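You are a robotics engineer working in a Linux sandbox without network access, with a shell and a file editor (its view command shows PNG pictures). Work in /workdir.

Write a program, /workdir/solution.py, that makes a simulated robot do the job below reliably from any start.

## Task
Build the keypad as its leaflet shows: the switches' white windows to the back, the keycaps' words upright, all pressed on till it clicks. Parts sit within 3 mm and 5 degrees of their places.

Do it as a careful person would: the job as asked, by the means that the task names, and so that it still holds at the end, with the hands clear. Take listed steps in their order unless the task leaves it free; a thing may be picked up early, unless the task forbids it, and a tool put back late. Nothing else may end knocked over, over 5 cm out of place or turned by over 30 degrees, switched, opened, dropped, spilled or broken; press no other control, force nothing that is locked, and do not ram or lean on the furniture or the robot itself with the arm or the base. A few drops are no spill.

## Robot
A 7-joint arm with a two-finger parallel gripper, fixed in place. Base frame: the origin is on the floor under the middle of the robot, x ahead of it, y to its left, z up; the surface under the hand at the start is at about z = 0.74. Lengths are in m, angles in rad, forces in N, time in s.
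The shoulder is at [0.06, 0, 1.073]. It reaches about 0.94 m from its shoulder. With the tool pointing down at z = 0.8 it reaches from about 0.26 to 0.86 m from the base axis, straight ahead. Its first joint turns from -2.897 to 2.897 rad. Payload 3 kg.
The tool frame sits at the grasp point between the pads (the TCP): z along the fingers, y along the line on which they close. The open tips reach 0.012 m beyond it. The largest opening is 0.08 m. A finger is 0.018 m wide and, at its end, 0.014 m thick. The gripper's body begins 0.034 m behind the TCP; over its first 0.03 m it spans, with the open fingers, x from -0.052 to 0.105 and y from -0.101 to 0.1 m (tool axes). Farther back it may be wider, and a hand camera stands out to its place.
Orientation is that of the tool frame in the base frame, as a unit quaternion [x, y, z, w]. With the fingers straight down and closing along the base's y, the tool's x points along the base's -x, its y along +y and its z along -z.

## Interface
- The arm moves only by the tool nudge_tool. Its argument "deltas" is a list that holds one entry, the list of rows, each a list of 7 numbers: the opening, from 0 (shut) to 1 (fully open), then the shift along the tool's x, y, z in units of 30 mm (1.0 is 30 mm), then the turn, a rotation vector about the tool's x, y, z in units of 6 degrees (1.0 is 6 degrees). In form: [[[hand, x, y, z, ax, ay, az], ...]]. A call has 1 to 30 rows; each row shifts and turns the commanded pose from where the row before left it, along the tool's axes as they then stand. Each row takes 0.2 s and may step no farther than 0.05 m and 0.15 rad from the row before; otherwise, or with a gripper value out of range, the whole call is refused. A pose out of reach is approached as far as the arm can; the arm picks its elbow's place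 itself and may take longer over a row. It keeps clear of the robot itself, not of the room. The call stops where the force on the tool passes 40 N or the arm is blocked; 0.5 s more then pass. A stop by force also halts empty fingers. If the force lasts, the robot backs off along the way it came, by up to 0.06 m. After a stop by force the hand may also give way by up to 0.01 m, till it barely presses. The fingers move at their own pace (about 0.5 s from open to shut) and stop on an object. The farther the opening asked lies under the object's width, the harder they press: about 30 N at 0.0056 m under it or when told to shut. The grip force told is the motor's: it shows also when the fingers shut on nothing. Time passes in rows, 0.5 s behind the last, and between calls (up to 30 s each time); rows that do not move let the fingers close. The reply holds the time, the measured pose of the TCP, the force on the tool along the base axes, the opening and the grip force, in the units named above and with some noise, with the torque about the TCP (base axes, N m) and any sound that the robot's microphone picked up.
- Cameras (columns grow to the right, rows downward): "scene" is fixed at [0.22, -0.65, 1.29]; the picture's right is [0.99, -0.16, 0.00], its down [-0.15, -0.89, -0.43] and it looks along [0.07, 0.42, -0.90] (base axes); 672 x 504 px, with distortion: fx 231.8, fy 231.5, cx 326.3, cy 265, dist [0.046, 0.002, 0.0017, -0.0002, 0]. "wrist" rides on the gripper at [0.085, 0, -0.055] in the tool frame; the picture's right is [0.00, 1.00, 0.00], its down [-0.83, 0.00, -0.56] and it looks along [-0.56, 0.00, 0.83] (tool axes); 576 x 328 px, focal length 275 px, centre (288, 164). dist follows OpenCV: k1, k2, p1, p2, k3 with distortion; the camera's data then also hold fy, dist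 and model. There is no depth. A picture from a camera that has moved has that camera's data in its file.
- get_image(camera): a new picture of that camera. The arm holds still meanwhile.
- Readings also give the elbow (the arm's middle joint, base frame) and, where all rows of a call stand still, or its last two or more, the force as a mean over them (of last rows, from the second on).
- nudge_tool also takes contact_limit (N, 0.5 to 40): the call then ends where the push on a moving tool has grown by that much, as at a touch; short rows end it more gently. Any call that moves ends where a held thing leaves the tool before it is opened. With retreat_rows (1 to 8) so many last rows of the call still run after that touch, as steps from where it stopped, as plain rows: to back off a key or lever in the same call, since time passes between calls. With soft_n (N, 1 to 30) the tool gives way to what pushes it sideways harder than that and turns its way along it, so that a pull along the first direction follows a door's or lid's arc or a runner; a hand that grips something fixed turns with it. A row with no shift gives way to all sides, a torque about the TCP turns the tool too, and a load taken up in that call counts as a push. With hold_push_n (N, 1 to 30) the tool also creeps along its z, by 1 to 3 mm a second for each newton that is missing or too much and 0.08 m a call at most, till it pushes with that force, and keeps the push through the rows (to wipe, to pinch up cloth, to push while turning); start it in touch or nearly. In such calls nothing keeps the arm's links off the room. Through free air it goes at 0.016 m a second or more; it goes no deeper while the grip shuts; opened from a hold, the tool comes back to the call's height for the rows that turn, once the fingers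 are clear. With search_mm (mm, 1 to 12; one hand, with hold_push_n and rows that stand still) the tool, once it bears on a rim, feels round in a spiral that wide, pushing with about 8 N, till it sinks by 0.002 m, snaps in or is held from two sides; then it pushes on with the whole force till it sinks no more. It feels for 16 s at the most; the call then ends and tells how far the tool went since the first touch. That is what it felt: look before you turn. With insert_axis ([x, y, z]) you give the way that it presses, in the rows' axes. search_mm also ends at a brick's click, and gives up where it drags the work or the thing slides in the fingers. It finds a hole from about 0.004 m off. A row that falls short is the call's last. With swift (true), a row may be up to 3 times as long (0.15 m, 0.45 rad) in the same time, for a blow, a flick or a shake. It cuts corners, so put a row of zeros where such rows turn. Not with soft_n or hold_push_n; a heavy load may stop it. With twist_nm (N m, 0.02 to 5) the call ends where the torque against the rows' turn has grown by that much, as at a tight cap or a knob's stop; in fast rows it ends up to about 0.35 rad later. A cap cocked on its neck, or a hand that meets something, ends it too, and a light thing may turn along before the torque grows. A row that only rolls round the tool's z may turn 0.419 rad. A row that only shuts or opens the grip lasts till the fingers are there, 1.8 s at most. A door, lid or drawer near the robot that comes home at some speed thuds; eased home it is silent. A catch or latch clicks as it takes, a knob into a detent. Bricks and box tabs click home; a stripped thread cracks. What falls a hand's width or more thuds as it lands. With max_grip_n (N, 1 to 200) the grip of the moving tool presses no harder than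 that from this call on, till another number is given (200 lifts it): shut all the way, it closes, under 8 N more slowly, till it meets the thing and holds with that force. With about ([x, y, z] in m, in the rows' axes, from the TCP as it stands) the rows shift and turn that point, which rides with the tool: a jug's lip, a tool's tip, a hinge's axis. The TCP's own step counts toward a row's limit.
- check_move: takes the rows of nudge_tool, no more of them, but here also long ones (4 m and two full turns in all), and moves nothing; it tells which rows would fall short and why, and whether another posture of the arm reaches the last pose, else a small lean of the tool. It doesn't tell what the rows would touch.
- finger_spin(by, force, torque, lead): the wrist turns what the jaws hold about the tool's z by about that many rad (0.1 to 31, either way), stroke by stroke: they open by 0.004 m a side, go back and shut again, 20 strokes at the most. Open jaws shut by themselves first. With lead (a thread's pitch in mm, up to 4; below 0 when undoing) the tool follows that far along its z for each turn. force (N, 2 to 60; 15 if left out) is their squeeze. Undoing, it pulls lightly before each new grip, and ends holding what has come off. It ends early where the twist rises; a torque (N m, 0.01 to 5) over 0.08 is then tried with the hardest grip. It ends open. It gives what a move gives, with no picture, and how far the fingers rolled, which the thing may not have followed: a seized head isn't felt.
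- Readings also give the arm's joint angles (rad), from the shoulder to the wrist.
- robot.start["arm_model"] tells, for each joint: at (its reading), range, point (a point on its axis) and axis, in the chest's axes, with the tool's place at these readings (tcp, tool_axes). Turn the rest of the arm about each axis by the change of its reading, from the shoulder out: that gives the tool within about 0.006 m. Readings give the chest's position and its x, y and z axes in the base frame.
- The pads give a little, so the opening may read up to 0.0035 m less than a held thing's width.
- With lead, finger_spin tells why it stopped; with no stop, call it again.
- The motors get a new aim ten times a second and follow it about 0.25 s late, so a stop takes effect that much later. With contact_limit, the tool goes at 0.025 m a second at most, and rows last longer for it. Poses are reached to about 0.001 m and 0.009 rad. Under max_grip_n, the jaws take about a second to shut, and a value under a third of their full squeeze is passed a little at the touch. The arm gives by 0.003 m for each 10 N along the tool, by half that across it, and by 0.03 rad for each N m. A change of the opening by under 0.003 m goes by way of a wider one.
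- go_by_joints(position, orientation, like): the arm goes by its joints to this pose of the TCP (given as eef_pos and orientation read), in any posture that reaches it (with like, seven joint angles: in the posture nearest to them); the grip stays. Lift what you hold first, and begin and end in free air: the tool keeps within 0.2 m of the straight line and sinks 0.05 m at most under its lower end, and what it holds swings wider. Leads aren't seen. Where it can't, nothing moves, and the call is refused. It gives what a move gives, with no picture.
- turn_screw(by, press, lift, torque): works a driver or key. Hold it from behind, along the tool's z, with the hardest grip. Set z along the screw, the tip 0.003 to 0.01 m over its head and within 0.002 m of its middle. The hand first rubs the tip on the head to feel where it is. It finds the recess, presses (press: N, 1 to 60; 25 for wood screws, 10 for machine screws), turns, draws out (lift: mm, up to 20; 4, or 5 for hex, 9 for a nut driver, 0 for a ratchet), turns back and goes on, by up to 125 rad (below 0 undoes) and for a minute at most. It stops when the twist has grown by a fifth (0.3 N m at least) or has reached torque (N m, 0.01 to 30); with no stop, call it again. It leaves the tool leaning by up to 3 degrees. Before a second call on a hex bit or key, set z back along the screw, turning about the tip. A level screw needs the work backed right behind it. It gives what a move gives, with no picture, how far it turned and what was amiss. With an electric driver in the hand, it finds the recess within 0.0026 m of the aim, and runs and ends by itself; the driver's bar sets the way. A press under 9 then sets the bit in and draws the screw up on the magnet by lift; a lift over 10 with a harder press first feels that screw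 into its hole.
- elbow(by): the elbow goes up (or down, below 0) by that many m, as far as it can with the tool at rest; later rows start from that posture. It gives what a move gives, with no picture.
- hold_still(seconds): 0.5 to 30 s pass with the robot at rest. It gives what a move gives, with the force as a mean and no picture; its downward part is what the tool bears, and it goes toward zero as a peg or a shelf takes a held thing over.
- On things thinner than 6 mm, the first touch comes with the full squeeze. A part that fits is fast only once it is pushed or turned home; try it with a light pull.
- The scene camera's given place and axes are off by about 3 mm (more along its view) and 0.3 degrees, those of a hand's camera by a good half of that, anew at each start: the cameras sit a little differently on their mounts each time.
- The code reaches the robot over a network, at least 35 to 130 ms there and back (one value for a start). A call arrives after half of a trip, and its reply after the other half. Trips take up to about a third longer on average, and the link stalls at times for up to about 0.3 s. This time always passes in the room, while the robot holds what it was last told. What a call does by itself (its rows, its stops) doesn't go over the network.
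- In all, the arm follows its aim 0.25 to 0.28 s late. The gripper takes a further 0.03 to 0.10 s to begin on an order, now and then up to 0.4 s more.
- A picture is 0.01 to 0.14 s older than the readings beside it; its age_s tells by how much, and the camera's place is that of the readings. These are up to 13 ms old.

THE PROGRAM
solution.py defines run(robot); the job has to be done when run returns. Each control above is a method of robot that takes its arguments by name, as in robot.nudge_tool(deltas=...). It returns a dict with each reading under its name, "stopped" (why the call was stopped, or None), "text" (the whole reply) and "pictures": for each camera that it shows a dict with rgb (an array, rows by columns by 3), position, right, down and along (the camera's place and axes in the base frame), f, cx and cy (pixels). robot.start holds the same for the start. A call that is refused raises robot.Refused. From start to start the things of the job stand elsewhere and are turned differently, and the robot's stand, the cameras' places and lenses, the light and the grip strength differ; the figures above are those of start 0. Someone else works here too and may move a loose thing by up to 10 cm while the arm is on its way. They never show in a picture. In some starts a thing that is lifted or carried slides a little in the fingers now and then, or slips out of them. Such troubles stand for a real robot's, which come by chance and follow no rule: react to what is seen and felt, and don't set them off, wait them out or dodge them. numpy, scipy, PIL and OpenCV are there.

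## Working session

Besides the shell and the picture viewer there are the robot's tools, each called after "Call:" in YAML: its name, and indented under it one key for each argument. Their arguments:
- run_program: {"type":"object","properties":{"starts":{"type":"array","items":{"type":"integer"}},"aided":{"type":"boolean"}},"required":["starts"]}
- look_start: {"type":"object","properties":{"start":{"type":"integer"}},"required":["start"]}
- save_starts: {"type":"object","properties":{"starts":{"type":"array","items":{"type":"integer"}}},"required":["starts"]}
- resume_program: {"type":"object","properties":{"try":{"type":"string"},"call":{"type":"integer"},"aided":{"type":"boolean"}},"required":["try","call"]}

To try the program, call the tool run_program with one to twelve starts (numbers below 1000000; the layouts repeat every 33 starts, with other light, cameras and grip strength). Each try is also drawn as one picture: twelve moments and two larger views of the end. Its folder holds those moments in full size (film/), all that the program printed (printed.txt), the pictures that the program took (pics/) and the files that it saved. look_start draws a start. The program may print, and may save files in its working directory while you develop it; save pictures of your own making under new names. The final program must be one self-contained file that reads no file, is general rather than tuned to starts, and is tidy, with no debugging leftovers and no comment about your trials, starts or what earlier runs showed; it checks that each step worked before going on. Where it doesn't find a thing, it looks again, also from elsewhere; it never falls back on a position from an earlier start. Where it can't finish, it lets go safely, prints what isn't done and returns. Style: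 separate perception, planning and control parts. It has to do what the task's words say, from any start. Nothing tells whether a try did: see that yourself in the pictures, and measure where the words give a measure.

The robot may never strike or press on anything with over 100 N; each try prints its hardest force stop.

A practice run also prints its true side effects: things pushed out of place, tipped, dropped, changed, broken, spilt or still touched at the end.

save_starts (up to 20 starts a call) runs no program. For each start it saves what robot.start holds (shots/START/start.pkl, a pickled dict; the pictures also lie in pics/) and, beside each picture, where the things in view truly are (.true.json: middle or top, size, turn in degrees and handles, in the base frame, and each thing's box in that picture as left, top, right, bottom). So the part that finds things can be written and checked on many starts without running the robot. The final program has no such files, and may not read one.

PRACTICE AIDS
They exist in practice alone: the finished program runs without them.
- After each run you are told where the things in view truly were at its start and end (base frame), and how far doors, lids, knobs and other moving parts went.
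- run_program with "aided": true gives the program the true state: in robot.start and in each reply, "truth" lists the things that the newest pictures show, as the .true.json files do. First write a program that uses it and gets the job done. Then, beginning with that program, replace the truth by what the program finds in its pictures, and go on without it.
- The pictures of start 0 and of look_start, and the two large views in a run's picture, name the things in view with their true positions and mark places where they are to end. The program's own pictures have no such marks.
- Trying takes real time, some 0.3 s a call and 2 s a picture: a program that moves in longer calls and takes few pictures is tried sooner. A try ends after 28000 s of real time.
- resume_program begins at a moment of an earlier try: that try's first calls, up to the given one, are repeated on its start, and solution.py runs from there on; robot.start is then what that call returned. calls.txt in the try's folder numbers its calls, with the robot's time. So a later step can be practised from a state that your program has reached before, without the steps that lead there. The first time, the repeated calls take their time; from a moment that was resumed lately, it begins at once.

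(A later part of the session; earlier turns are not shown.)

```bash
cd /workdir; grep -v "^ \|^$\|^Trace\|^<\|^During" runs/025_start58/log.txt | tail -14 | cut -c1-250; echo; grep -v "fit pick\|picked\|seen\|MOUNTS" runs/025_start56/log.txt | cut -c1-330 | sed -n '5,200p' | sed 's/stopped stopped in/st/; s/the force on the tool changed by as much as was asked; the commanded pose now lies on the r//' | head -135
```

```text
[  35   66s p15]   fit pick [13, 14, 15] score 0.70 moved [-0.02  0.17  0.35  0.26  0.03 -0.01]
[  42   76s p15]   picked w 4.8 off [ 1.    0.   -0.62]
[  45   87s p15]    stopped stopped in row 11: the force on the tool changed by as much as was asked; the commanded pose now lies on the r [0.413, 0.2625, 0.7662] [-0.1, 0.2, 0.4]
[  45   87s p15]   let go [413.  262.5 766.2] yaw -30.4 tilt 179.8 F [-0.1  0.2  0.4]
[  51   99s p17]   seen board [16, 17] [427.7 310.3 743.2] yaw -88.7 tilt 1.4 edge 0.77 ov 0.82  belief 2.59
[  51   99s p17]   grasp MOUNTS hold 0 r 0.510 twist 47 lean 1 pitch 0 askew 0 open 7.0 tip [-45.   -3.2]
[  53  110s p18]   fit pick [18] score 0.81 moved [ 0.37 -0.27  0.44 -0.21 -0.13  0.07]
[  53  110s p18]   fit pick [16, 17, 18] score 0.75 moved [ 0.02 -0.18  0.23 -0.25 -0.1   0.03]
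[  60  119s p18]   picked w 57.1 off [-1.64  0.   -0.19]
[  61  122s p18]    stopped stopped in row 13: the held thing left the tool; the commanded pose is now the measured one [0.4698, 0.1458, 0.85] [-1.4, -4.4, 0.9]
[  61  122s p18] MISHAP the arm was stopped on its way
[  62  125s p18] MISHAP the fingers do not hold the board as they should
[  62  125s p18] Traceback (most recent call last):
[  62  125s p18] END real 83

[  26   49s p13] STEP board real 30
[  33   69s p16] STEP board real 44
[  48  101s p20]   fit regard_keypad [20] score 0.66 moved [ 0.79  0.53  0.    0.   -0.   -0.04]
[  48  101s p20]   fit regard_held [20] score 0.80 moved [-0.38  0.01  0.12 -0.36  0.12  0.16]
[  48  101s p20]   stress [ 0.99 -0.84  0.  ]
[  55  112s p20]   creep 0.6,0.5,12.3(0,0,-0.1) 0.6,0.7,12.1(-0,1,1.4) 0.6,0.6,12.1(0,0,2.4) 0.6,0.6,12.1(-0,0,2.3) 0.6,0.6,12.0(0,-0,3.1)
[  56  116s p20]    SEARCH [0.56, -0.1058, 0.7712] [1.2, 0.8, -0.3] the tool went since the first touch: [-0.0004, 0.0011, -0.0119] | stopped in row 3: it sank and bears again, or is held from two sides; the commanded pose is now the measured one
[  59  119s p20]   creep -0.3,0.5,0.0(-0,-0,2.3) -0.3,0.4,0.0(0,0,2.6) -0.3,0.4,-0.1(-0,-2,7.5)
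[  59  119s p20]   let go [ 560.1 -105.8  771.1] yaw 89.5 tilt 179.6 F [-2.48  0.45  7.47]
[  73  147s p26] survey [21, 22, 23, 24, 25, 26] keypad [ 560.6 -104.8  752. ] yaw -90.3 tilt 0.0 leaflet [  0. 272.   0.] yaw 0.0 tilt 0.0
[  73  147s p26] STEP plate real 100
[  88  176s p30]   fit regard_keypad [30] score 0.74 moved [ 1.01  0.52  0.    0.   -0.   -0.18]
[  88  176s p30]   fit regard_held [30] score 0.82 moved [ 0.49 -0.    0.6   1.66  0.06 -0.22]
[  88  176s p30]   stress [-1.29 -0.17 -0.  ]
[  92  184s p30]   creep 0.5,-0.3,8.6(1,1,0.4) 0.4,-0.1,7.3(2,-2,-0.1)
[  98  191s p30]    HEARD snap [0.5601, -0.1041, 0.7757]
[  98  191s p30]   creep 0.4,-0.1,6.2(0,0,-0.2) 0.8,0.1,5.2(1,-2,0.6) 0.8,-0.2,4.1(0,-0,-0.3) 0.8,-0.1,2.5(-0,-0,-0.4) 1.0,0.0,2.0(0,-1,0.9) 0.9,-0.6,0.6(-0,-2,1.3)
[  98  191s p30]   let go [ 560.1 -104.1  775.7] yaw 89.8 tilt 178.5 F [-2.1   0.26  1.27]
[ 112  218s p36] survey [31, 32, 33, 34, 35, 36] keypad [ 560.6 -104.8  752. ] yaw -90.3 tilt 0.0 leaflet [  0. 272.   0.] yaw 0.0 tilt 0.0
[ 112  218s p36] STEP switch for the white key real 154
[ 125  249s p40]   fit regard_keypad [40] score 0.76 moved [-0.6  -0.89  0.   -0.    0.   -0.08]
[ 125  249s p40]   fit regard_held [40] score 0.40 moved [-2.42  0.17 -0.    0.   -0.    0.  ]
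[ 127  257s p40]    st row 10:  [0.4562, -0.3289, 0.7593] [0.5, 0.7, -0.6]
[ 127  257s p40]   let go [ 456.2 -328.9  759.3] yaw -90.2 tilt 179.8 F [ 0.5  0.7 -0.6]
[ 143  290s p44]   fit regard_keypad [44] score 0.77 moved [ 0.09 -0.1   0.    0.    0.   -0.16]
[ 143  290s p44]   fit regard_held [44] score 0.44 moved [-0.96  0.02  0.    0.    0.    0.  ]
[ 143  290s p44]   stress [-0.34  1.25 -0.  ]
[ 150  301s p44]   creep 0.0,-0.4,4.9(-0,0,1.9) 0.0,-0.3,4.9(0,-0,2.2) 0.0,-0.3,4.9(-0,-0,2.8) 0.3,-0.7,3.1(-0,-0,1.6) 0.0,-0.8,2.6(0,-3,1.0)
[ 154  306s p44]    HEARD snap [0.5759, -0.0614, 0.7801]
[ 154  306s p44]   creep 0.0,-0.9,1.9(0,-2,0.8) 0.0,-1.0,1.6(0,-1,2.4) 0.0,-1.1,1.6(0,-1,2.5) 0.3,-1.3,0.6(0,-1,3.4)
[ 154  306s p44]   let go [575.9 -61.4 780.1] yaw -90.4 tilt 179.7 F [-1.12 -0.22  3.42]
[ 156  309s p44] STEP switch for the purple key real 219
[ 171  344s p48]   fit regard_keypad [48] score 0.78 moved [-0.1   0.28  0.   -0.    0.    0.11]
[ 171  344s p48]   fit regard_held [48] score 0.41 moved [-0.42  0.02 -0.    0.01  0.    0.  ]
[ 171  344s p48]   stress [-0.14  1.29 -0.  ]
[ 178  354s p48]   creep 0.3,0.5,5.4(-0,-0,2.1) 0.3,0.5,5.4(1,-0,2.7) 0.3,0.5,5.4(-1,0,2.4) 0.3,0.5,5.4(0,-0,2.7) 0.4,0.9,5.0(0,-0,4.5)
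[ 179  358s p48]    HEARD snap [0.576, -0.0833, 0.7799]
[ 179  358s p48]    SEARCH [0.576, -0.0833, 0.7799] [0.4, 0.3, -0.5] the tool went since the first touch: [-0.0024, 0.0, -0.0046] | heard: snap | stopped in row 3: it sank and bears again, or is held from two sides; the commanded pose is now the measured one
[ 179  358s p48]   let go [576.  -83.3 779.9] yaw -90.5 tilt 179.8 F [-0.3   1.34  5.12]
[ 181  361s p48] STEP switch for the orange key real 258
[ 185  371s p50]   grasp rest 118 hold 1 r 0.567 twist -54 lean 7 pitch 138 askew 0 open 7.0 tip [ 5.46 -2.65]
[ 189  385s p51]    st row 9: o [0.6229, 0.0686, 0.7651] [-0.2, -0.2, 0.9]
[ 189  385s p51] MISHAP the fingers met something beside the switch
[ 190  387s p51] STEP switch for the orange key real 275
[ 194  394s p53]   grasp rest -118 hold 0 r 0.567 twist 126 lean 7 pitch 138 askew 0 open 7.0 tip [-5.46 -2.65]
[ 202  417s p54]    st row 12:  [0.4552, -0.3366, 0.7551] [-0.1, 0.4, 0.9]
[ 202  417s p54]   let go [ 455.2 -336.6  755.1] yaw -90.6 tilt 160.1 F [-0.1  0.4  0.9]
[ 208  430s p56]   grasp rest -78 hold 1 r 0.511 twist -45 lean 1 pitch 114 askew 0 open 7.0 tip [-2.89  4.82]
[ 219  458s p57]    st row 11:  [0.4572, -0.3283, 0.7555] [0.8, -1.1, 0.4]
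[ 219  458s p57]   let go [ 457.2 -328.3  755.5] yaw -150.6 tilt 144.1 F [ 0.8 -1.1  0.4]
[ 225  469s p59]   grasp rest 0 hold 1 r 0.513 twist 71 lean 29 pitch 48 askew 0 open 7.0 tip [-1.11 -0.75]
[ 237  498s p60]    st row 11:  [0.4486, -0.3331, 0.7555] [0.3, 0.2, 0.7]
[ 237  498s p60]   let go [ 448.6 -333.1  755.5] yaw 29.8 tilt 132.1 F [0.3 0.2 0.7]
[ 254  538s p64]   fit regard_keypad [64] score 0.81 moved [ 0.46  0.44  0.   -0.   -0.   -0.02]
[ 254  538s p64]   fit regard_held [64] score 0.54 moved [ 0.65  0.23  0.   -0.01  0.01  0.  ]
[ 254  538s p64]   stress [1.2  0.51 0.  ]
[ 260  547s p64]   creep -0.1,0.4,5.4(0,-0,-0.3) -0.1,0.5,5.0(-0,-0,2.3) -0.1,0.5,5.0(-0,-0,2.6) -0.1,0.7,4.9(0,-1,4.5)
[ 261  553s p64]    HEARD snap [0.5756, -0.106, 0.7798]
[ 261  553s p64]    SEARCH [0.5756, -0.106, 0.7798] [1.3, -0.6, 1.0] the tool went since the first touch: [-0.0019, 0.0014, -0.0048] | heard: snap | stopped in row 3: it sank and bears again, or is held from two sides; the commanded pose is now the measured one
[ 261  553s p64]   let go [ 575.6 -106.   779.8] yaw 89.6 tilt 179.9 F [0.16 0.15 5.32]
[ 263  556s p64] STEP switch for the red key real 398
[ 278  589s p68]   fit regard_keypad [68] score 0.75 moved [-0.02 -0.68  0.   -0.    0.    0.19]
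[ 278  589s p68]   fit regard_held [68] score 0.51 moved [-0.18  0.02 -0.    0.01 -0.    0.  ]
[ 278  589s p68]   stress [0.68 1.11 0.  ]
[ 286  600s p68]   creep 0.4,-0.4,5.3(-0,1,1.3) 0.0,0.3,4.9(0,-1,1.7) -0.2,-0.8,4.4(-1,1,1.9) -0.5,-0.8,3.9(-1,-0,2.4) -0.6,-1.0,2.8(-1,-0,0.5) -0.8,-0.7,2.7(0,-2,0.7)
[ 289  604s p68]    HEARD snap [0.5439, -0.0494, 0.7801]
[ 289  604s p68]   creep -0.7,-0.7,1.6(0,-1,0.3) -0.7,-0.8,1.3(0,-1,2.5) -1.0,-1.1,0.2(-2,-1,1.7)
[ 289  604s p68]   let go [543.9 -49.4 780.1] yaw -90.2 tilt 179.9 F [-1.    2.14  1.68]
[ 291  607s p68] STEP switch for the green key real 436
[ 306  642s p72]   fit regard_keypad [72] score 0.76 moved [-0.25  1.88  0.    0.    0.   -0.85]
[ 306  642s p72]   fit regard_held [72] score 0.50 moved [ 0.82  0.3  -0.   -0.01 -0.    0.  ]
[ 306  642s p72]   stress [ 0.83 -1.    0.  ]
[ 312  651s p72]   creep -0.2,-0.0,5.2(0,0,-0.1) -0.3,0.1,4.1(-0,-0,0.1) -0.1,-0.0,3.1(0,-0,-0.1) -0.1,-0.0,2.2(-0,0,0.5)
[ 314  654s p72]    HEARD snap [0.5453, -0.0729, 0.7801]
[ 314  654s p72]   creep -0.1,-0.1,1.0(-0,0,0.2) -0.1,0.2,-0.0(-0,1,-0.7)
[ 314  654s p72]   let go [545.3 -72.9 780.1] yaw 88.7 tilt 179.9 F [ 0.77  0.05 -0.7 ]
[ 316  657s p72] STEP switch for the yellow key real 471
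[ 331  691s p76]   fit regard_keypad [76] score 0.70 moved [-0.41  1.41  0.    0.   -0.   -0.58]
[ 331  691s p76]   fit regard_held [76] score 0.50 moved [ 0.88  0.27 -0.   -0.   -0.    0.  ]
[ 331  691s p76]   stress [ 1.29 -0.13  0.  ]
[ 337  700s p76]   creep 0.4,0.7,5.0(-0,0,0.8) 0.4,0.8,4.8(-0,-0,2.5) 0.4,0.8,4.8(-0,0,2.6) 0.6,0.5,4.7(-1,1,4.7)
[ 338  706s p76]    HEARD snap [0.5457, -0.0945, 0.7796]
[ 338  706s p76]    SEARCH [0.5457, -0.0945, 0.7796] [0.4, -0.3, 1.2] the tool went since the first touch: [-0.0015, 0.0018, -0.0049] | heard: snap | stopped in row 3: it sank and bears again, or is held from two sides; the commanded pose is now the measured one
[ 338  706s p76]   let go [545.7 -94.5 779.6] yaw 88.1 tilt 179.7 F [-0.46 -0.39  5.35]
[ 340  708s p76] STEP switch for the blue key real 513
[ 355  744s p80]   fit regard_keypad [80] score 0.70 moved [-0.37  1.27  0.    0.   -0.   -0.68]
[ 355  744s p80]   fit regard_held [80] score 0.43 moved [-2.01  0.34  0.    0.    0.    0.  ]
[ 357  751s p80]    st row 10:  [0.4545, -0.33, 0.762] [1.3, 0.5, 0.1]
[ 357  751s p80]   let go [ 454.5 -330.   762. ] yaw 89.6 tilt 179.8 F [1.3 0.5 0.1]
[ 373  786s p84]   fit regard_keypad [84] score 0.71 moved [ 0.03 -0.08  0.    0.   -0.   -0.05]
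[ 373  786s p84]   fit regard_held [84] score 0.46 moved [ 0.41  0.37 -0.   -0.    0.    0.  ]
[ 373  786s p84]   stress [ 0.4  -1.24  0.  ]
[ 381  798s p84]   creep 0.2,0.9,6.0(0,-0,-0.3) -0.3,1.1,4.6(-2,-1,2.1) -0.5,0.7,3.3(-2,-0,1.6) -0.5,0.6,3.4(-1,0,0.2) -0.5,0.2,2.9(-1,2,0.5) -0.5,0.5,1.8(0,-0,1.1)
[ 383  800s p84]    HEARD snap [0.5469, -0.1147, 0.7801]
[ 383  800s p84]   creep -0.6,0.5,1.6(-0,-1,2.5) -0.7,0.5,0.8(-0,-1,2.9)
[ 383  800s p84]   let go [ 546.9 -114.7  780.1] yaw 87.5 tilt 179.8 F [-0.72  0.25  2.86]
[ 385  803s p84] STEP white keycap real 585
[ 393  833s p88]   nothing at [ 719.89 -229.72  756.  ]
[ 405  871s p92]   fit regard_keypad [92] score 0.70 moved [-0.46  0.12  0.    0.    0.    0.2 ]
[ 405  871s p92]   fit regard_held [92] score 0.66 moved [ 0.48 -0.02 -0.   -0.   -0.02  0.  ]
[ 405  871s p92]   stress [0.47 1.21 0.  ]
[ 411  880s p92]    HEARD snap [0.5819, -0.0614, 0.789]
[ 411  880s p92]   creep 0.3,-0.4,3.2(-1,-1,-0.5) -0.6,-0.7,2.4(0,-1,0.5) -0.6,-0.8,1.5(-0,-1,1.0) -0.3,-1.2,0.5(1,-2,0.4)
[ 411  880s p92]   let go [581.9 -61.4 789. ] yaw -91.9 tilt 180.0 F [-1.55 -0.44  0.41]
[ 413  883s p92] STEP purple keycap real 648
[ 417  893s p94]   grasp rest 0 hold 1 r 0.528 twist 32 lean 5 pitch 18 askew 0 open 7.0 tip [-5.71 -1.4 ]
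[ 425  914s p95]    st row 9: o [0.4532, -0.3288, 0.7559] [-0.9, -0.6, 1.1]
[ 425  914s p95]   let go [ 453.2 -328.8  755.9] yaw 179.6 tilt 161.9 F [-0.9 -0.6  1.1]
[ 439  944s p99]   fit regard_keypad [99] score 0.76 moved [ 0.39  0.76  0.    0.   -0.   -0.02]
[ 439  944s p99]   fit regard_held [99] score 0.53 moved [-0.57  0.05 -0.   -0.    0.02  0.  ]
[ 439  944s p99]   stress [1.17 0.57 0.  ]
[ 446  954s p99]    HEARD snap [0.5815, -0.084, 0.7893]
[ 446  954s p99]   creep -0.3,-0.2,3.0(-0,-1,-0.2) -0.3,-0.4,2.2(-0,-2,1.5) -0.2,-0.4,1.9(-0,-3,3.0) -0.4,-0.5,1.5(-1,-2,1.9) -0.7,-0.9,0.4(-2,-5,3.0)
[ 446  954s p99]   let go [581.5 -84.  789.3] yaw 87.9 tilt 179.7 F [-5.36  2.04  3.04]
[ 448  958s p99] STEP orange keycap real 701
[ 464  994s p103]   fit regard_keypad [103] score 0.73 moved [ 0.16  0.11  0.    0.   -0.   -0.06]
[ 464  994s p103]   fit regard_held [103] score 0.58 moved [ 1.02 -0.09 -0.    0.    0.04 -0.01]
[ 464  994s p103]   stress [-0.07  1.3  -0.  ]
[ 469 1002s p103]   creep 0.0,0.6,3.2(0,-0,2.3) 0.0,0.6,3.2(-0,0,2.3) 0.0,1.2,2.8(-0,-0,4.2)
[ 470 1006s p103]    HEARD snap [0.5804, -0.1043, 0.789]
[ 470 1006s p103]    SEARCH [0.5804, -0.1043, 0.789] [-0.5, 0.2, 0.0] the tool went since the first touch: [-0.0032, 0.0009, -0.003] | heard: snap | stopped in row 3: it sank and bears again, or is held from two sides; the commanded pose is now the measured one
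[ 470 1006s p103]   let go [ 580.4 -104.3  789. ] yaw 87.6 tilt 179.8 F [-0.25  0.59  5.22]
[ 472 1009s p103] STEP red keycap real 738
[ 487 1046s p107]   fit regard_keypad [107] score 0.71 moved [ 0.39 -0.2   0.   -0.    0.    0.15]
[ 487 1046s p107]   fit regard_held [107] score 0.61 moved [ 0.05 -0.22 -0.    0.01  0.02 -0.01]
[ 487 1046s p107]   stress [0.99 0.85 0.  ]
[ 492 1056s p107]    FORCE [0.5521, -0.0514, 0.7934] [-5.7, 1.1, 9.1]
[ 492 1056s p107]   creep 0.5,-0.0,6.0(0,-3,5.9) 0.6,-0.1,5.6(-1,-4,6.5) 0.3,0.4,5.6(-0,-6,9.6)
[ 493 1059s p107]    HEARD snap [0.5504, -0.0506, 0.7878]
[ 493 1059s p107]    SEARCH [0.5504, -0.0506, 0.7878] [0.3, 0.5, 0.3] the tool went since the first touch: [-0.0015, 0.001, -0.0056] | heard: snap | stopped in row 3: it sank and bears again, or is held from two sides; the commanded pose is now the measured one
[ 493 1059s p107]   let go [550.4 -50.6 787.8] yaw 87.6 tilt 179.0 F [-1.17  0.34  4.45]
[ 495 1062s p107] STEP green keycap real 778
[ 499 1071s p109]   grasp rest 0 hold 0 r 0.799 twist 36 lean 6 pitch 6 askew 0 open 7.0 tip [ 2.98 -2.94]
[ 508 1092s p110]    st row 11:  [0.4538, -0.3313, 0.7556] [0.6, 0.0, 0.5]
[ 508 1092s p110]   let go [ 453.8 -331.3  755.6] yaw 89.7 tilt 174.1 F [0.6 0.  0.5]
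```

```bash
cd /workdir; ls; wc -l src/*.py dev/*.py; cat src/00_head.py src/10_geom.py src/20_product.py
```

```text
dev
pics
runs
shots
solution.py
src
start0
    20 src/00_head.py
   173 src/10_geom.py
   158 src/20_product.py
   192 src/30_see.py
    26 src/31_find.py
   226 src/32_parts.py
    93 src/40_kin.py
   191 src/41_plan.py
    43 src/42_place.py
    92 src/50_arm.py
   118 src/55_scout.py
   198 src/60_job.py
    20 dev/core.py
    10 dev/crops.py
    31 dev/data.py
     9 dev/ed.py
    88 dev/eng.py
    43 dev/gather.py
    45 dev/lib0.py
    16 dev/m.py
    21 dev/meas2.py
    35 dev/meas3.py
    36 dev/meas4.py
    20 dev/meas5.py
    16 dev/meas_base.py
    18 dev/ortho.py
    19 dev/replan.py
    11 dev/rv.py
    20 dev/t.py
    18 dev/t1.py
     9 dev/t2.py
    25 dev/t3.py
    76 dev/trace.py
    41 dev/xp.py
  2157 total
"""Assembles the keypad of the leaflet: board, plate, seven switches, seven keycaps, two knobs.

The file has five parts: geometry, the product, perception, planning and control; the job at
its end ties them together. Lengths are in m and angles in rad unless a name says otherwise.
A pose is a 4 x 4 matrix. In the keypad's frame x points right, y to the back and z up.
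"""
import itertools
from dataclasses import dataclass
from functools import cache, cached_property, reduce

import cv2
import numpy as np
from scipy import ndimage
from scipy.spatial.transform import Rotation

MM = 1e-3
DEG = np.pi / 180
X, Y, Z = np.eye(3)


# ======================================================================================
# Geometry
# ======================================================================================

def pose_of(position=(0, 0, 0), axes=None):
    pose = np.eye(4)
    pose[:3, 3] = position
    if axes is not None:
        pose[:3, :3] = axes
    return pose


def turn(vector):
    """The rotation matrix of a rotation vector."""
    return cv2.Rodrigues(np.asarray(vector, float))[0]


def turn_vector(axes):
    return Rotation.from_matrix(axes[:3, :3]).as_rotvec()


def turn_between(direction, other):
    """The shortest rotation vector that takes one unit vector to another."""
    axis = np.cross(direction, other)
    return unit(axis) * np.arctan2(np.linalg.norm(axis), direction @ other)


def turned(vector, about=(0, 0, 0)):
    """The pose that turns things about a point."""
    return pose_of(about - turn(vector) @ about, turn(vector))


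def inverse(pose):
    return pose_of(-pose[:3, :3].T @ pose[:3, 3], pose[:3, :3].T)


def apply(pose, points):
    return np.asarray(points) @ pose[:3, :3].T + pose[:3, 3]


def shifted(pose, offset):
    return pose_of(pose[:3, 3] + offset, pose[:3, :3])


def stepped(pose, step):
    """The pose after a shift step[:3] and a turn step[3:] in its own axes."""
    return pose @ pose_of(step[:3], turn(step[3:]))


def step_between(pose, other):
    change = inverse(pose) @ other
    return np.r_[change[:3, 3], turn_vector(change)]


def unit(vector):
    return vector / (np.linalg.norm(vector, axis=-1, keepdims=True) + 1e-12)


def ramp(values, zero, one):
    """Goes from 0 to 1 as the values go from one level to another."""
    return np.clip((values - zero) / (one - zero), 0, 1)


def heading(vector):
    return np.arctan2(vector[1], vector[0])


def wrapped(angle):
    return (angle + np.pi) % (2 * np.pi) - np.pi


def tilt_of(pose):
    return np.arccos(np.clip(pose[2, 2], -1, 1))


def levelled(pose):
    return pose_of(pose[:3, 3], turn(turn_between(pose[:3, 2], Z)) @ pose[:3, :3])


def square(width, depth=None, at=(0, 0)):
    corners = np.array([(1, 1), (-1, 1), (-1, -1), (1, -1)]) * (width, depth or width) / 2
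    return corners + at


def circle(diameter, at=(0, 0), count=16):
    angles = np.arange(count) * 2 * np.pi / count
    return np.c_[np.cos(angles), np.sin(angles)] * diameter / 2 + at


def rounded(width, depth, radius):
    arc = np.linspace(0, np.pi / 2, 5)
    return np.vstack([centre + radius * np.c_[np.cos(arc + k * np.pi / 2), np.sin(arc + k * np.pi / 2)]
                      for k, centre in enumerate(square(width - 2 * radius, depth - 2 * radius))])


class Solid:
    """A convex solid between two level outlines (given in mm, anticlockwise)."""

    def __init__(self, material, outline, bottom, top=None, top_outline=None):
        self.material, self.given = material, (outline, bottom, top, top_outline)
        self.flat = top is None
        top = bottom + 0.02 if self.flat else top
        top_outline = outline if top_outline is None else top_outline
        count = len(outline)
        low = np.c_[outline, np.full(count, bottom)] * MM
        high = np.c_[top_outline, np.full(count, top)] * MM
        self.corners = np.vstack([low, high])
        normals = np.vstack([unit(np.cross(np.roll(low, -1, 0) - low, high - low)), -Z, Z])
        self.planes = np.c_[normals, -(normals * np.vstack([low, low[0], high[0]])).sum(1)]
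        self.edges = []                   # from, to, the two faces, whether it is a mere facet line
        for i in range(count):
            j = (i + 1) % count
            self.edges.append((high[i], high[j], i, count + 1, False))
            if not self.flat:
                self.edges.append((low[i], low[j], i, count, False))
                self.edges.append((low[j], high[j], i, j, count > 6))

    def moved(self, offset):
        shift = offset / MM
        return Solid(self.material, *(None if value is None else value + by
                                      for value, by in zip(self.given, (shift[:2], shift[2], shift[2], shift[:2]))))


class Shape:
    """A thing made of convex solids, with points strung along all their edges."""

    def __init__(self, solids, spacing=1.0):
        self.solids = solids
        self.materials = np.array([solid.material for solid in solids] + ["outside"])
        self.corners = np.vstack([solid.corners for solid in solids])
        self.planes = np.vstack([solid.planes for solid in solids])
        self.first_face = np.cumsum([0] + [len(solid.planes) for solid in solids])[:-1]
        rows = []
        for solid, first in zip(solids, self.first_face):
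            for start, end, face, other, facet in solid.edges:
                count = max(1, int(np.linalg.norm(end - start) / (spacing * MM) + 0.37))
                rows += [(*(start + (end - start) * (k + 0.5) / count), *unit(end - start),
                          first + face, first + other, facet) for k in range(count)]
        rows = np.array(rows)
        self.points, self.tangents = rows[:, :3], rows[:, 3:6]
        self.faces, self.facet = rows[:, 6:8].astype(int), rows[:, 8] > 0

    def cast(self, eye, rays):
        """For rays from one eye or one each: how far they get, and which solid they meet (-1: none)."""
        slope = rays @ self.planes[:, :3].T
        reach = -(eye @ self.planes[:, :3].T + self.planes[:, 3]) / np.where(slope == 0, 1e-12, slope)
        enter = np.maximum.reduceat(np.where(slope < 0, reach, 0), self.first_face, axis=1)
        leave = np.minimum.reduceat(np.where(slope >= 0, reach, np.inf), self.first_face, axis=1)
        depth = np.where(enter < leave, enter, np.inf)
        nearest = depth.min(1)
        return nearest, np.where(np.isfinite(nearest), depth.argmin(1), -1)

    def clearance(self, points):
        """A lower bound on each point's distance from the shape; below 0 inside it."""
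        height = points @ self.planes[:, :3].T + self.planes[:, 3]
        return np.maximum.reduceat(height, self.first_face, axis=1).min(1)

    def patches(self, spacing):
        """The surface in small pieces: their middles, normals times areas, and materials."""
        low, high = self.corners.min(0), self.corners.max(0)
        owner = np.searchsorted(self.first_face, np.arange(len(self.planes)), "right") - 1
        pieces = []
        for axis, side in itertools.product(range(3), (1, -1)):
            counts = np.where(np.arange(3) == axis, 1, np.ceil((high - low) / spacing)).astype(int)
            cell, way = (high - low) / counts, np.eye(3)[axis] * side
            eyes = low + (np.indices(counts).reshape(3, -1).T + 0.5) * cell - way
            depth, solid = self.cast(eyes, way[None])
            points, solid = (eyes + np.nan_to_num(depth, posinf=0)[:, None] * way)[solid >= 0], solid[solid >= 0]
            height = np.where(owner == solid[:, None], points @ self.planes[:, :3].T + self.planes[:, 3], -1)
            normals = self.planes[height.argmax(1), :3]
            areas = np.abs(normals @ way) * cell.prod() / cell[axis]
            pieces.append((points, normals * areas[:, None], self.materials[solid]))
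        return [np.concatenate(column) for column in zip(*pieces)]

# ======================================================================================
# The product and the hand
# ======================================================================================

STUDS = [(-69, -19), (-69, 19), (69, -23), (69, 23)]
SHAFTS = [(46, 16), (46, -16)]
KEYS = {"white": (-43, 16), "purple": (-21, 16), "orange": (1, 16),
        "red": (-54, -16), "green": (-32, -16), "yellow": (-10, -16), "blue": (12, -16)}

BENCH = 0.74
BASE_HEIGHT, TRAY_HEIGHT, RAIL_HEIGHT, CLUTTER_HEIGHT = 12 * MM, 6 * MM, 12 * MM, 26 * MM
BASE = Shape([Solid("base", rounded(162.5, 70.3, 5.7), 0), Solid("stripe", square(136, 4.1, (0, -33.1)), 0.2)]
             + [Solid("brass", circle(7, at, 12), 0, 8) for at in STUDS]
             + [Solid("stud", circle(4, at, 12), 8, 15.6) for at in STUDS]
             + [Solid("stud", circle(4, at, 12), 15.6, 19.5, circle(1.9, at, 12)) for at in STUDS], 1.5)
BOARD = Shape([Solid("green", square(150, 58), -1.6, 0), Solid("sockets", square(80, 40, (-21, 0)), -5, -1.6)]
              + [Solid("bare", circle(4.4, at, 12), 0) for at in STUDS]
              + [Solid("bare", circle(4.8, at, 12), 0) for at in KEYS.values()]
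              + [Solid("gold", circle(2.2, np.add(at, pad), 8), 0)
                 for at in KEYS.values() for pad in ((-3.8, 3.8), (2.5, 5.0))]
              + [Solid("encoder", square(12, at=at), 0, 5.5) for at in SHAFTS]
              + [Solid("shaft", circle(6, at, 12), 5.5, 19) for at in SHAFTS], 1.5)
PLATE = Shape([Solid("steel", square(150, 58), 0), Solid("feet", square(130, 40), -5, -4)]
              + [Solid("hole", circle(4.4, at, 12), 0.02) for at in STUDS]
              + [Solid("hole", square(14, at=at), 0.02) for at in [*KEYS.values(), *SHAFTS]], 1.5)
SWITCH = Shape([Solid("black", circle(3.8, count=8), -9.25, -5.95),
                Solid("black", square(13.7), -5.95, -0.95),
                Solid("black", square(15.6), -0.95, 1.55),
                Solid("black", square(15.6), 1.55, 5.5, square(12.1)),
                Solid("teal", square(7.2, 6.6), 5.5, 5.7),
                Solid("teal", square(4, 1.3), 5.7, 9.25), Solid("teal", square(1.3, 4), 5.7, 9.25),
                Solid("white", square(8.1, 3.2, (0, 5)), 4.5, 5.65)], 0.8)
CAP = Shape([Solid("side", square(18), -5.5, -1), Solid("side", square(18), -1, 5.5, square(13.8)),
             Solid("top", square(13.8), 5.5)], 0.8)
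KNOB = Shape([Solid("knurl", circle(20.2, count=24), -8, 7),
              Solid("knurl", circle(20.2, count=24), 7, 8, circle(18, count=24)),
              Solid("white", circle(18, count=24), 8)], 0.8)
WORDS = dict(zip(KEYS, ("COPY", "TEST", "HALT", "ERASE", "WRITE", "CHECK", "EJECT")))
DARK_WORDS = ("COPY", "HALT", "CHECK")
WORD_LENGTH, CAP_TOP = 11.3 * MM, 5.5 * MM


class Hold:
    """Two opposite faces of a part by which the pads can take it (given in mm).

    The pads close along the y of its frame. With levels for the fingertips, the best first, it
    serves to mount the part; without them, only to move or right it.
    """

    def __init__(self, width, length, low, high, tips=(), yaw=0.0, at=(0, 0), deepest=-np.inf):
        self.frame = pose_of(np.r_[at, 0] * MM, turn(Z * yaw * DEG))
        self.width, self.length, self.deepest = width * MM, length * MM, deepest * MM
        self.tips = np.array(tips) * MM
        self.middle = Z * (low + high) / 2 * MM
        self.face = np.array([(u, 0, z) for u in np.arange(0.5 - length / 2, length / 2)
                              for z in np.arange(low + 0.25, high, 0.5)]) * MM - self.middle


@dataclass(eq=False)
class Kind:
    """A sort of part: how it looks, how it may lie, how it is held and how it goes in."""
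    name: str
    shape: Shape
    looks: dict                       # its materials, each with the likeness that it shows and a weight
    holds: list
    radius: float
    folds: int                        # in how many turns about its z its outline is the same
    entry: float                      # how far above its seat it meets the rim, stud or shaft
    rests: dict                       # tilts in degrees at which it may be set down, and their costs
    word: str = ""

    @property
    def small(self):
        return self.radius < 0.02

    @property
    def crown(self):
        """The point on which to press it."""
        return np.array([0 if self.small else 29 * MM, 0, self.shape.corners[:, 2].max() if self.small else 0])


BOARD_KIND = Kind("board", BOARD, {"green": ("green", 1), "encoder": ("not green", 2), "shaft": ("not green", 2)},
                  [Hold(58, 130, -1.6, 0, tips=(-3.2, -2.6, -2))]
                  + [Hold(6, 3, 7, 19, yaw=yaw, at=at, deepest=6.5) for at in SHAFTS for yaw in range(0, 180, 30)],
                  radius=60 * MM, folds=2, entry=11.5 * MM, rests={0: 0})
PLATE_KIND = Kind("plate", PLATE, {"steel": ("steel", 1), "hole": ("not steel", 1)},
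                  [Hold(58, 130, -2, 0, tips=(-3.2, -2.6, -2))],
                  radius=60 * MM, folds=2, entry=9.5 * MM, rests={0: 0})
SWITCH_KIND = Kind("switch", SWITCH, {"black": ("black", 1), "teal": ("teal", 2), "white": ("window", 2)},
                   [Hold(15.6, 15, -1, 1.5, tips=[-0.1]), Hold(15.6, 15, -1, 1.5, yaw=90)],
                   radius=10 * MM, folds=4, entry=5 * MM, rests={0: 0, 33.5: 2, 78: 5, 90: 5.5, 118: 7})
CAP_KINDS = {colour: Kind(colour + " keycap", CAP, {"side": (colour, 1), "top": (colour, 1)},
                          [Hold(18, 18, -5.5, -1, tips=(-2.8, -2.2)), Hold(18, 18, -5.5, -1, yaw=90)],
                          radius=10 * MM, folds=4, entry=2.5 * MM, rests={0: 0, 12: 1, 24: 2, 90: 5, 108: 6}, word=word)
             for colour, word in WORDS.items()}
KNOB_KIND = Kind("knob", KNOB, {"white": ("white", 1), "knurl": ("knurl", 0.5)},
                 [Hold(20.2, 3, -8, 7, tips=(0, 2), yaw=yaw) for yaw in range(0, 180, 30)],
                 radius=11 * MM, folds=24, entry=9.3 * MM, rests={0: 0, 12: 1, 24: 2, 90: 5})


class Step:
    """A part and its seat in the keypad's frame (given in mm), with the room for the fingers to let go."""

    def __init__(self, name, kind, at, height, room, yaw=0.0):
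        self.name, self.kind, self.room = name, kind, room * MM
        self.seat = pose_of(np.r_[at, height] * MM, turn(Z * yaw * DEG))


STEPS = ([Step("board", BOARD_KIND, (0, 0), 9.6, 8), Step("plate", PLATE_KIND, (0, 0), 14.3, 8)]
         + [Step(f"switch for the {colour} key", SWITCH_KIND, at, 15.25, 5 if at[1] > 0 else 2.4) for colour, at in KEYS.items()]
         + [Step(f"{colour} keycap", CAP_KINDS[colour], at, 27.15, 5 if at[1] > 0 else 0.7) for colour, at in KEYS.items()]
         + [Step("front knob", KNOB_KIND, SHAFTS[1], 27, 4), Step("back knob", KNOB_KIND, SHAFTS[0], 27, 4, yaw=90)])


@cache
def keypad_shape(count):
    """The keypad after so many steps."""
    return Shape(BASE.solids + [solid.moved(step.seat[:3, 3]) for step in STEPS[:count] for solid in step.kind.shape.solids
                                if count < 2 or solid.material not in ("bare", "gold", "sockets", "feet")], 1.2)


LEAFLET = Shape([Solid("paper", square(420, 200, (0, 100)), 0, 265, square(420, 7, (0, 196.5)))], 6)
LEAFLET_SLOPE = 265 / 193

CAMERA_AXIS = unit(np.array([-0.5624, 0, 0.8269]))
GIVEN_MOUNT = pose_of((0.085, 0, -0.055), np.array([Y, np.cross(CAMERA_AXIS, Y), CAMERA_AXIS]).T)
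FULL_OPENING = 0.08


def finger_shape(opening):
    gap = opening / MM / 2
    return Shape([solid for side in (1, -1) for solid in (
        Solid("finger", square(18, 16, (0, side * (gap + 8))), -8, 9.5, square(18, 14.5, (0, side * (gap + 7.25)))),
        Solid("finger", square(21, 16, (0, side * (gap + 19))), -40, -7, square(18, 9, (0, side * (gap + 12)))))], 4)


def box_points(xs, ys, zs, spacing):
    """Points through a box that is given by its bounds in mm."""
    ranges = [np.linspace(low, high, int((high - low) / spacing) + 2) for low, high in (xs, ys, zs)]
    return np.stack(np.meshgrid(*ranges), -1).reshape(-1, 3) * MM


TIP, PAD_WIDTH, FINGER_THICKNESS = 12.3 * MM, 18 * MM, 14.3 * MM
HAND_POINTS = np.vstack([box_points((-50, 37), (-103, 103), (-32.1, -32), 12), box_points((-52, 40), (-103, 103), (-90, -50), 50),
                         box_points((62, 77), (-27, 27), (-34.1, -34), 12), box_points((92, 107), (-27, 27), (-53.1, -53), 12),
                         box_points((-65, 110), (-65, 65), (-130, -85), 70), box_points((-65, 65), (-65, 65), (-280, -180), 130)])


def hand_points(opening, shut=None):
    """Points of the hand that may touch things as the fingers go from one opening to another."""
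    inner, outer = (opening if shut is None else shut) / MM / 2, opening / MM / 2
    finger = np.vstack([box_points((-9, 9), (inner, outer + FINGER_THICKNESS / MM), (TIP / MM, TIP / MM), 3),
                        box_points((-9, 9), (outer, outer + 16), (-8, 5), 9), box_points((-10, 10), (outer + 8, outer + 26), (-22, -22), 11)])
    return np.unique(np.vstack([HAND_POINTS, finger, finger * (1, -1, 1)]), axis=0)


REST_POINTS = np.unique(hand_points(0) * (1, 0, 1), axis=0)
```

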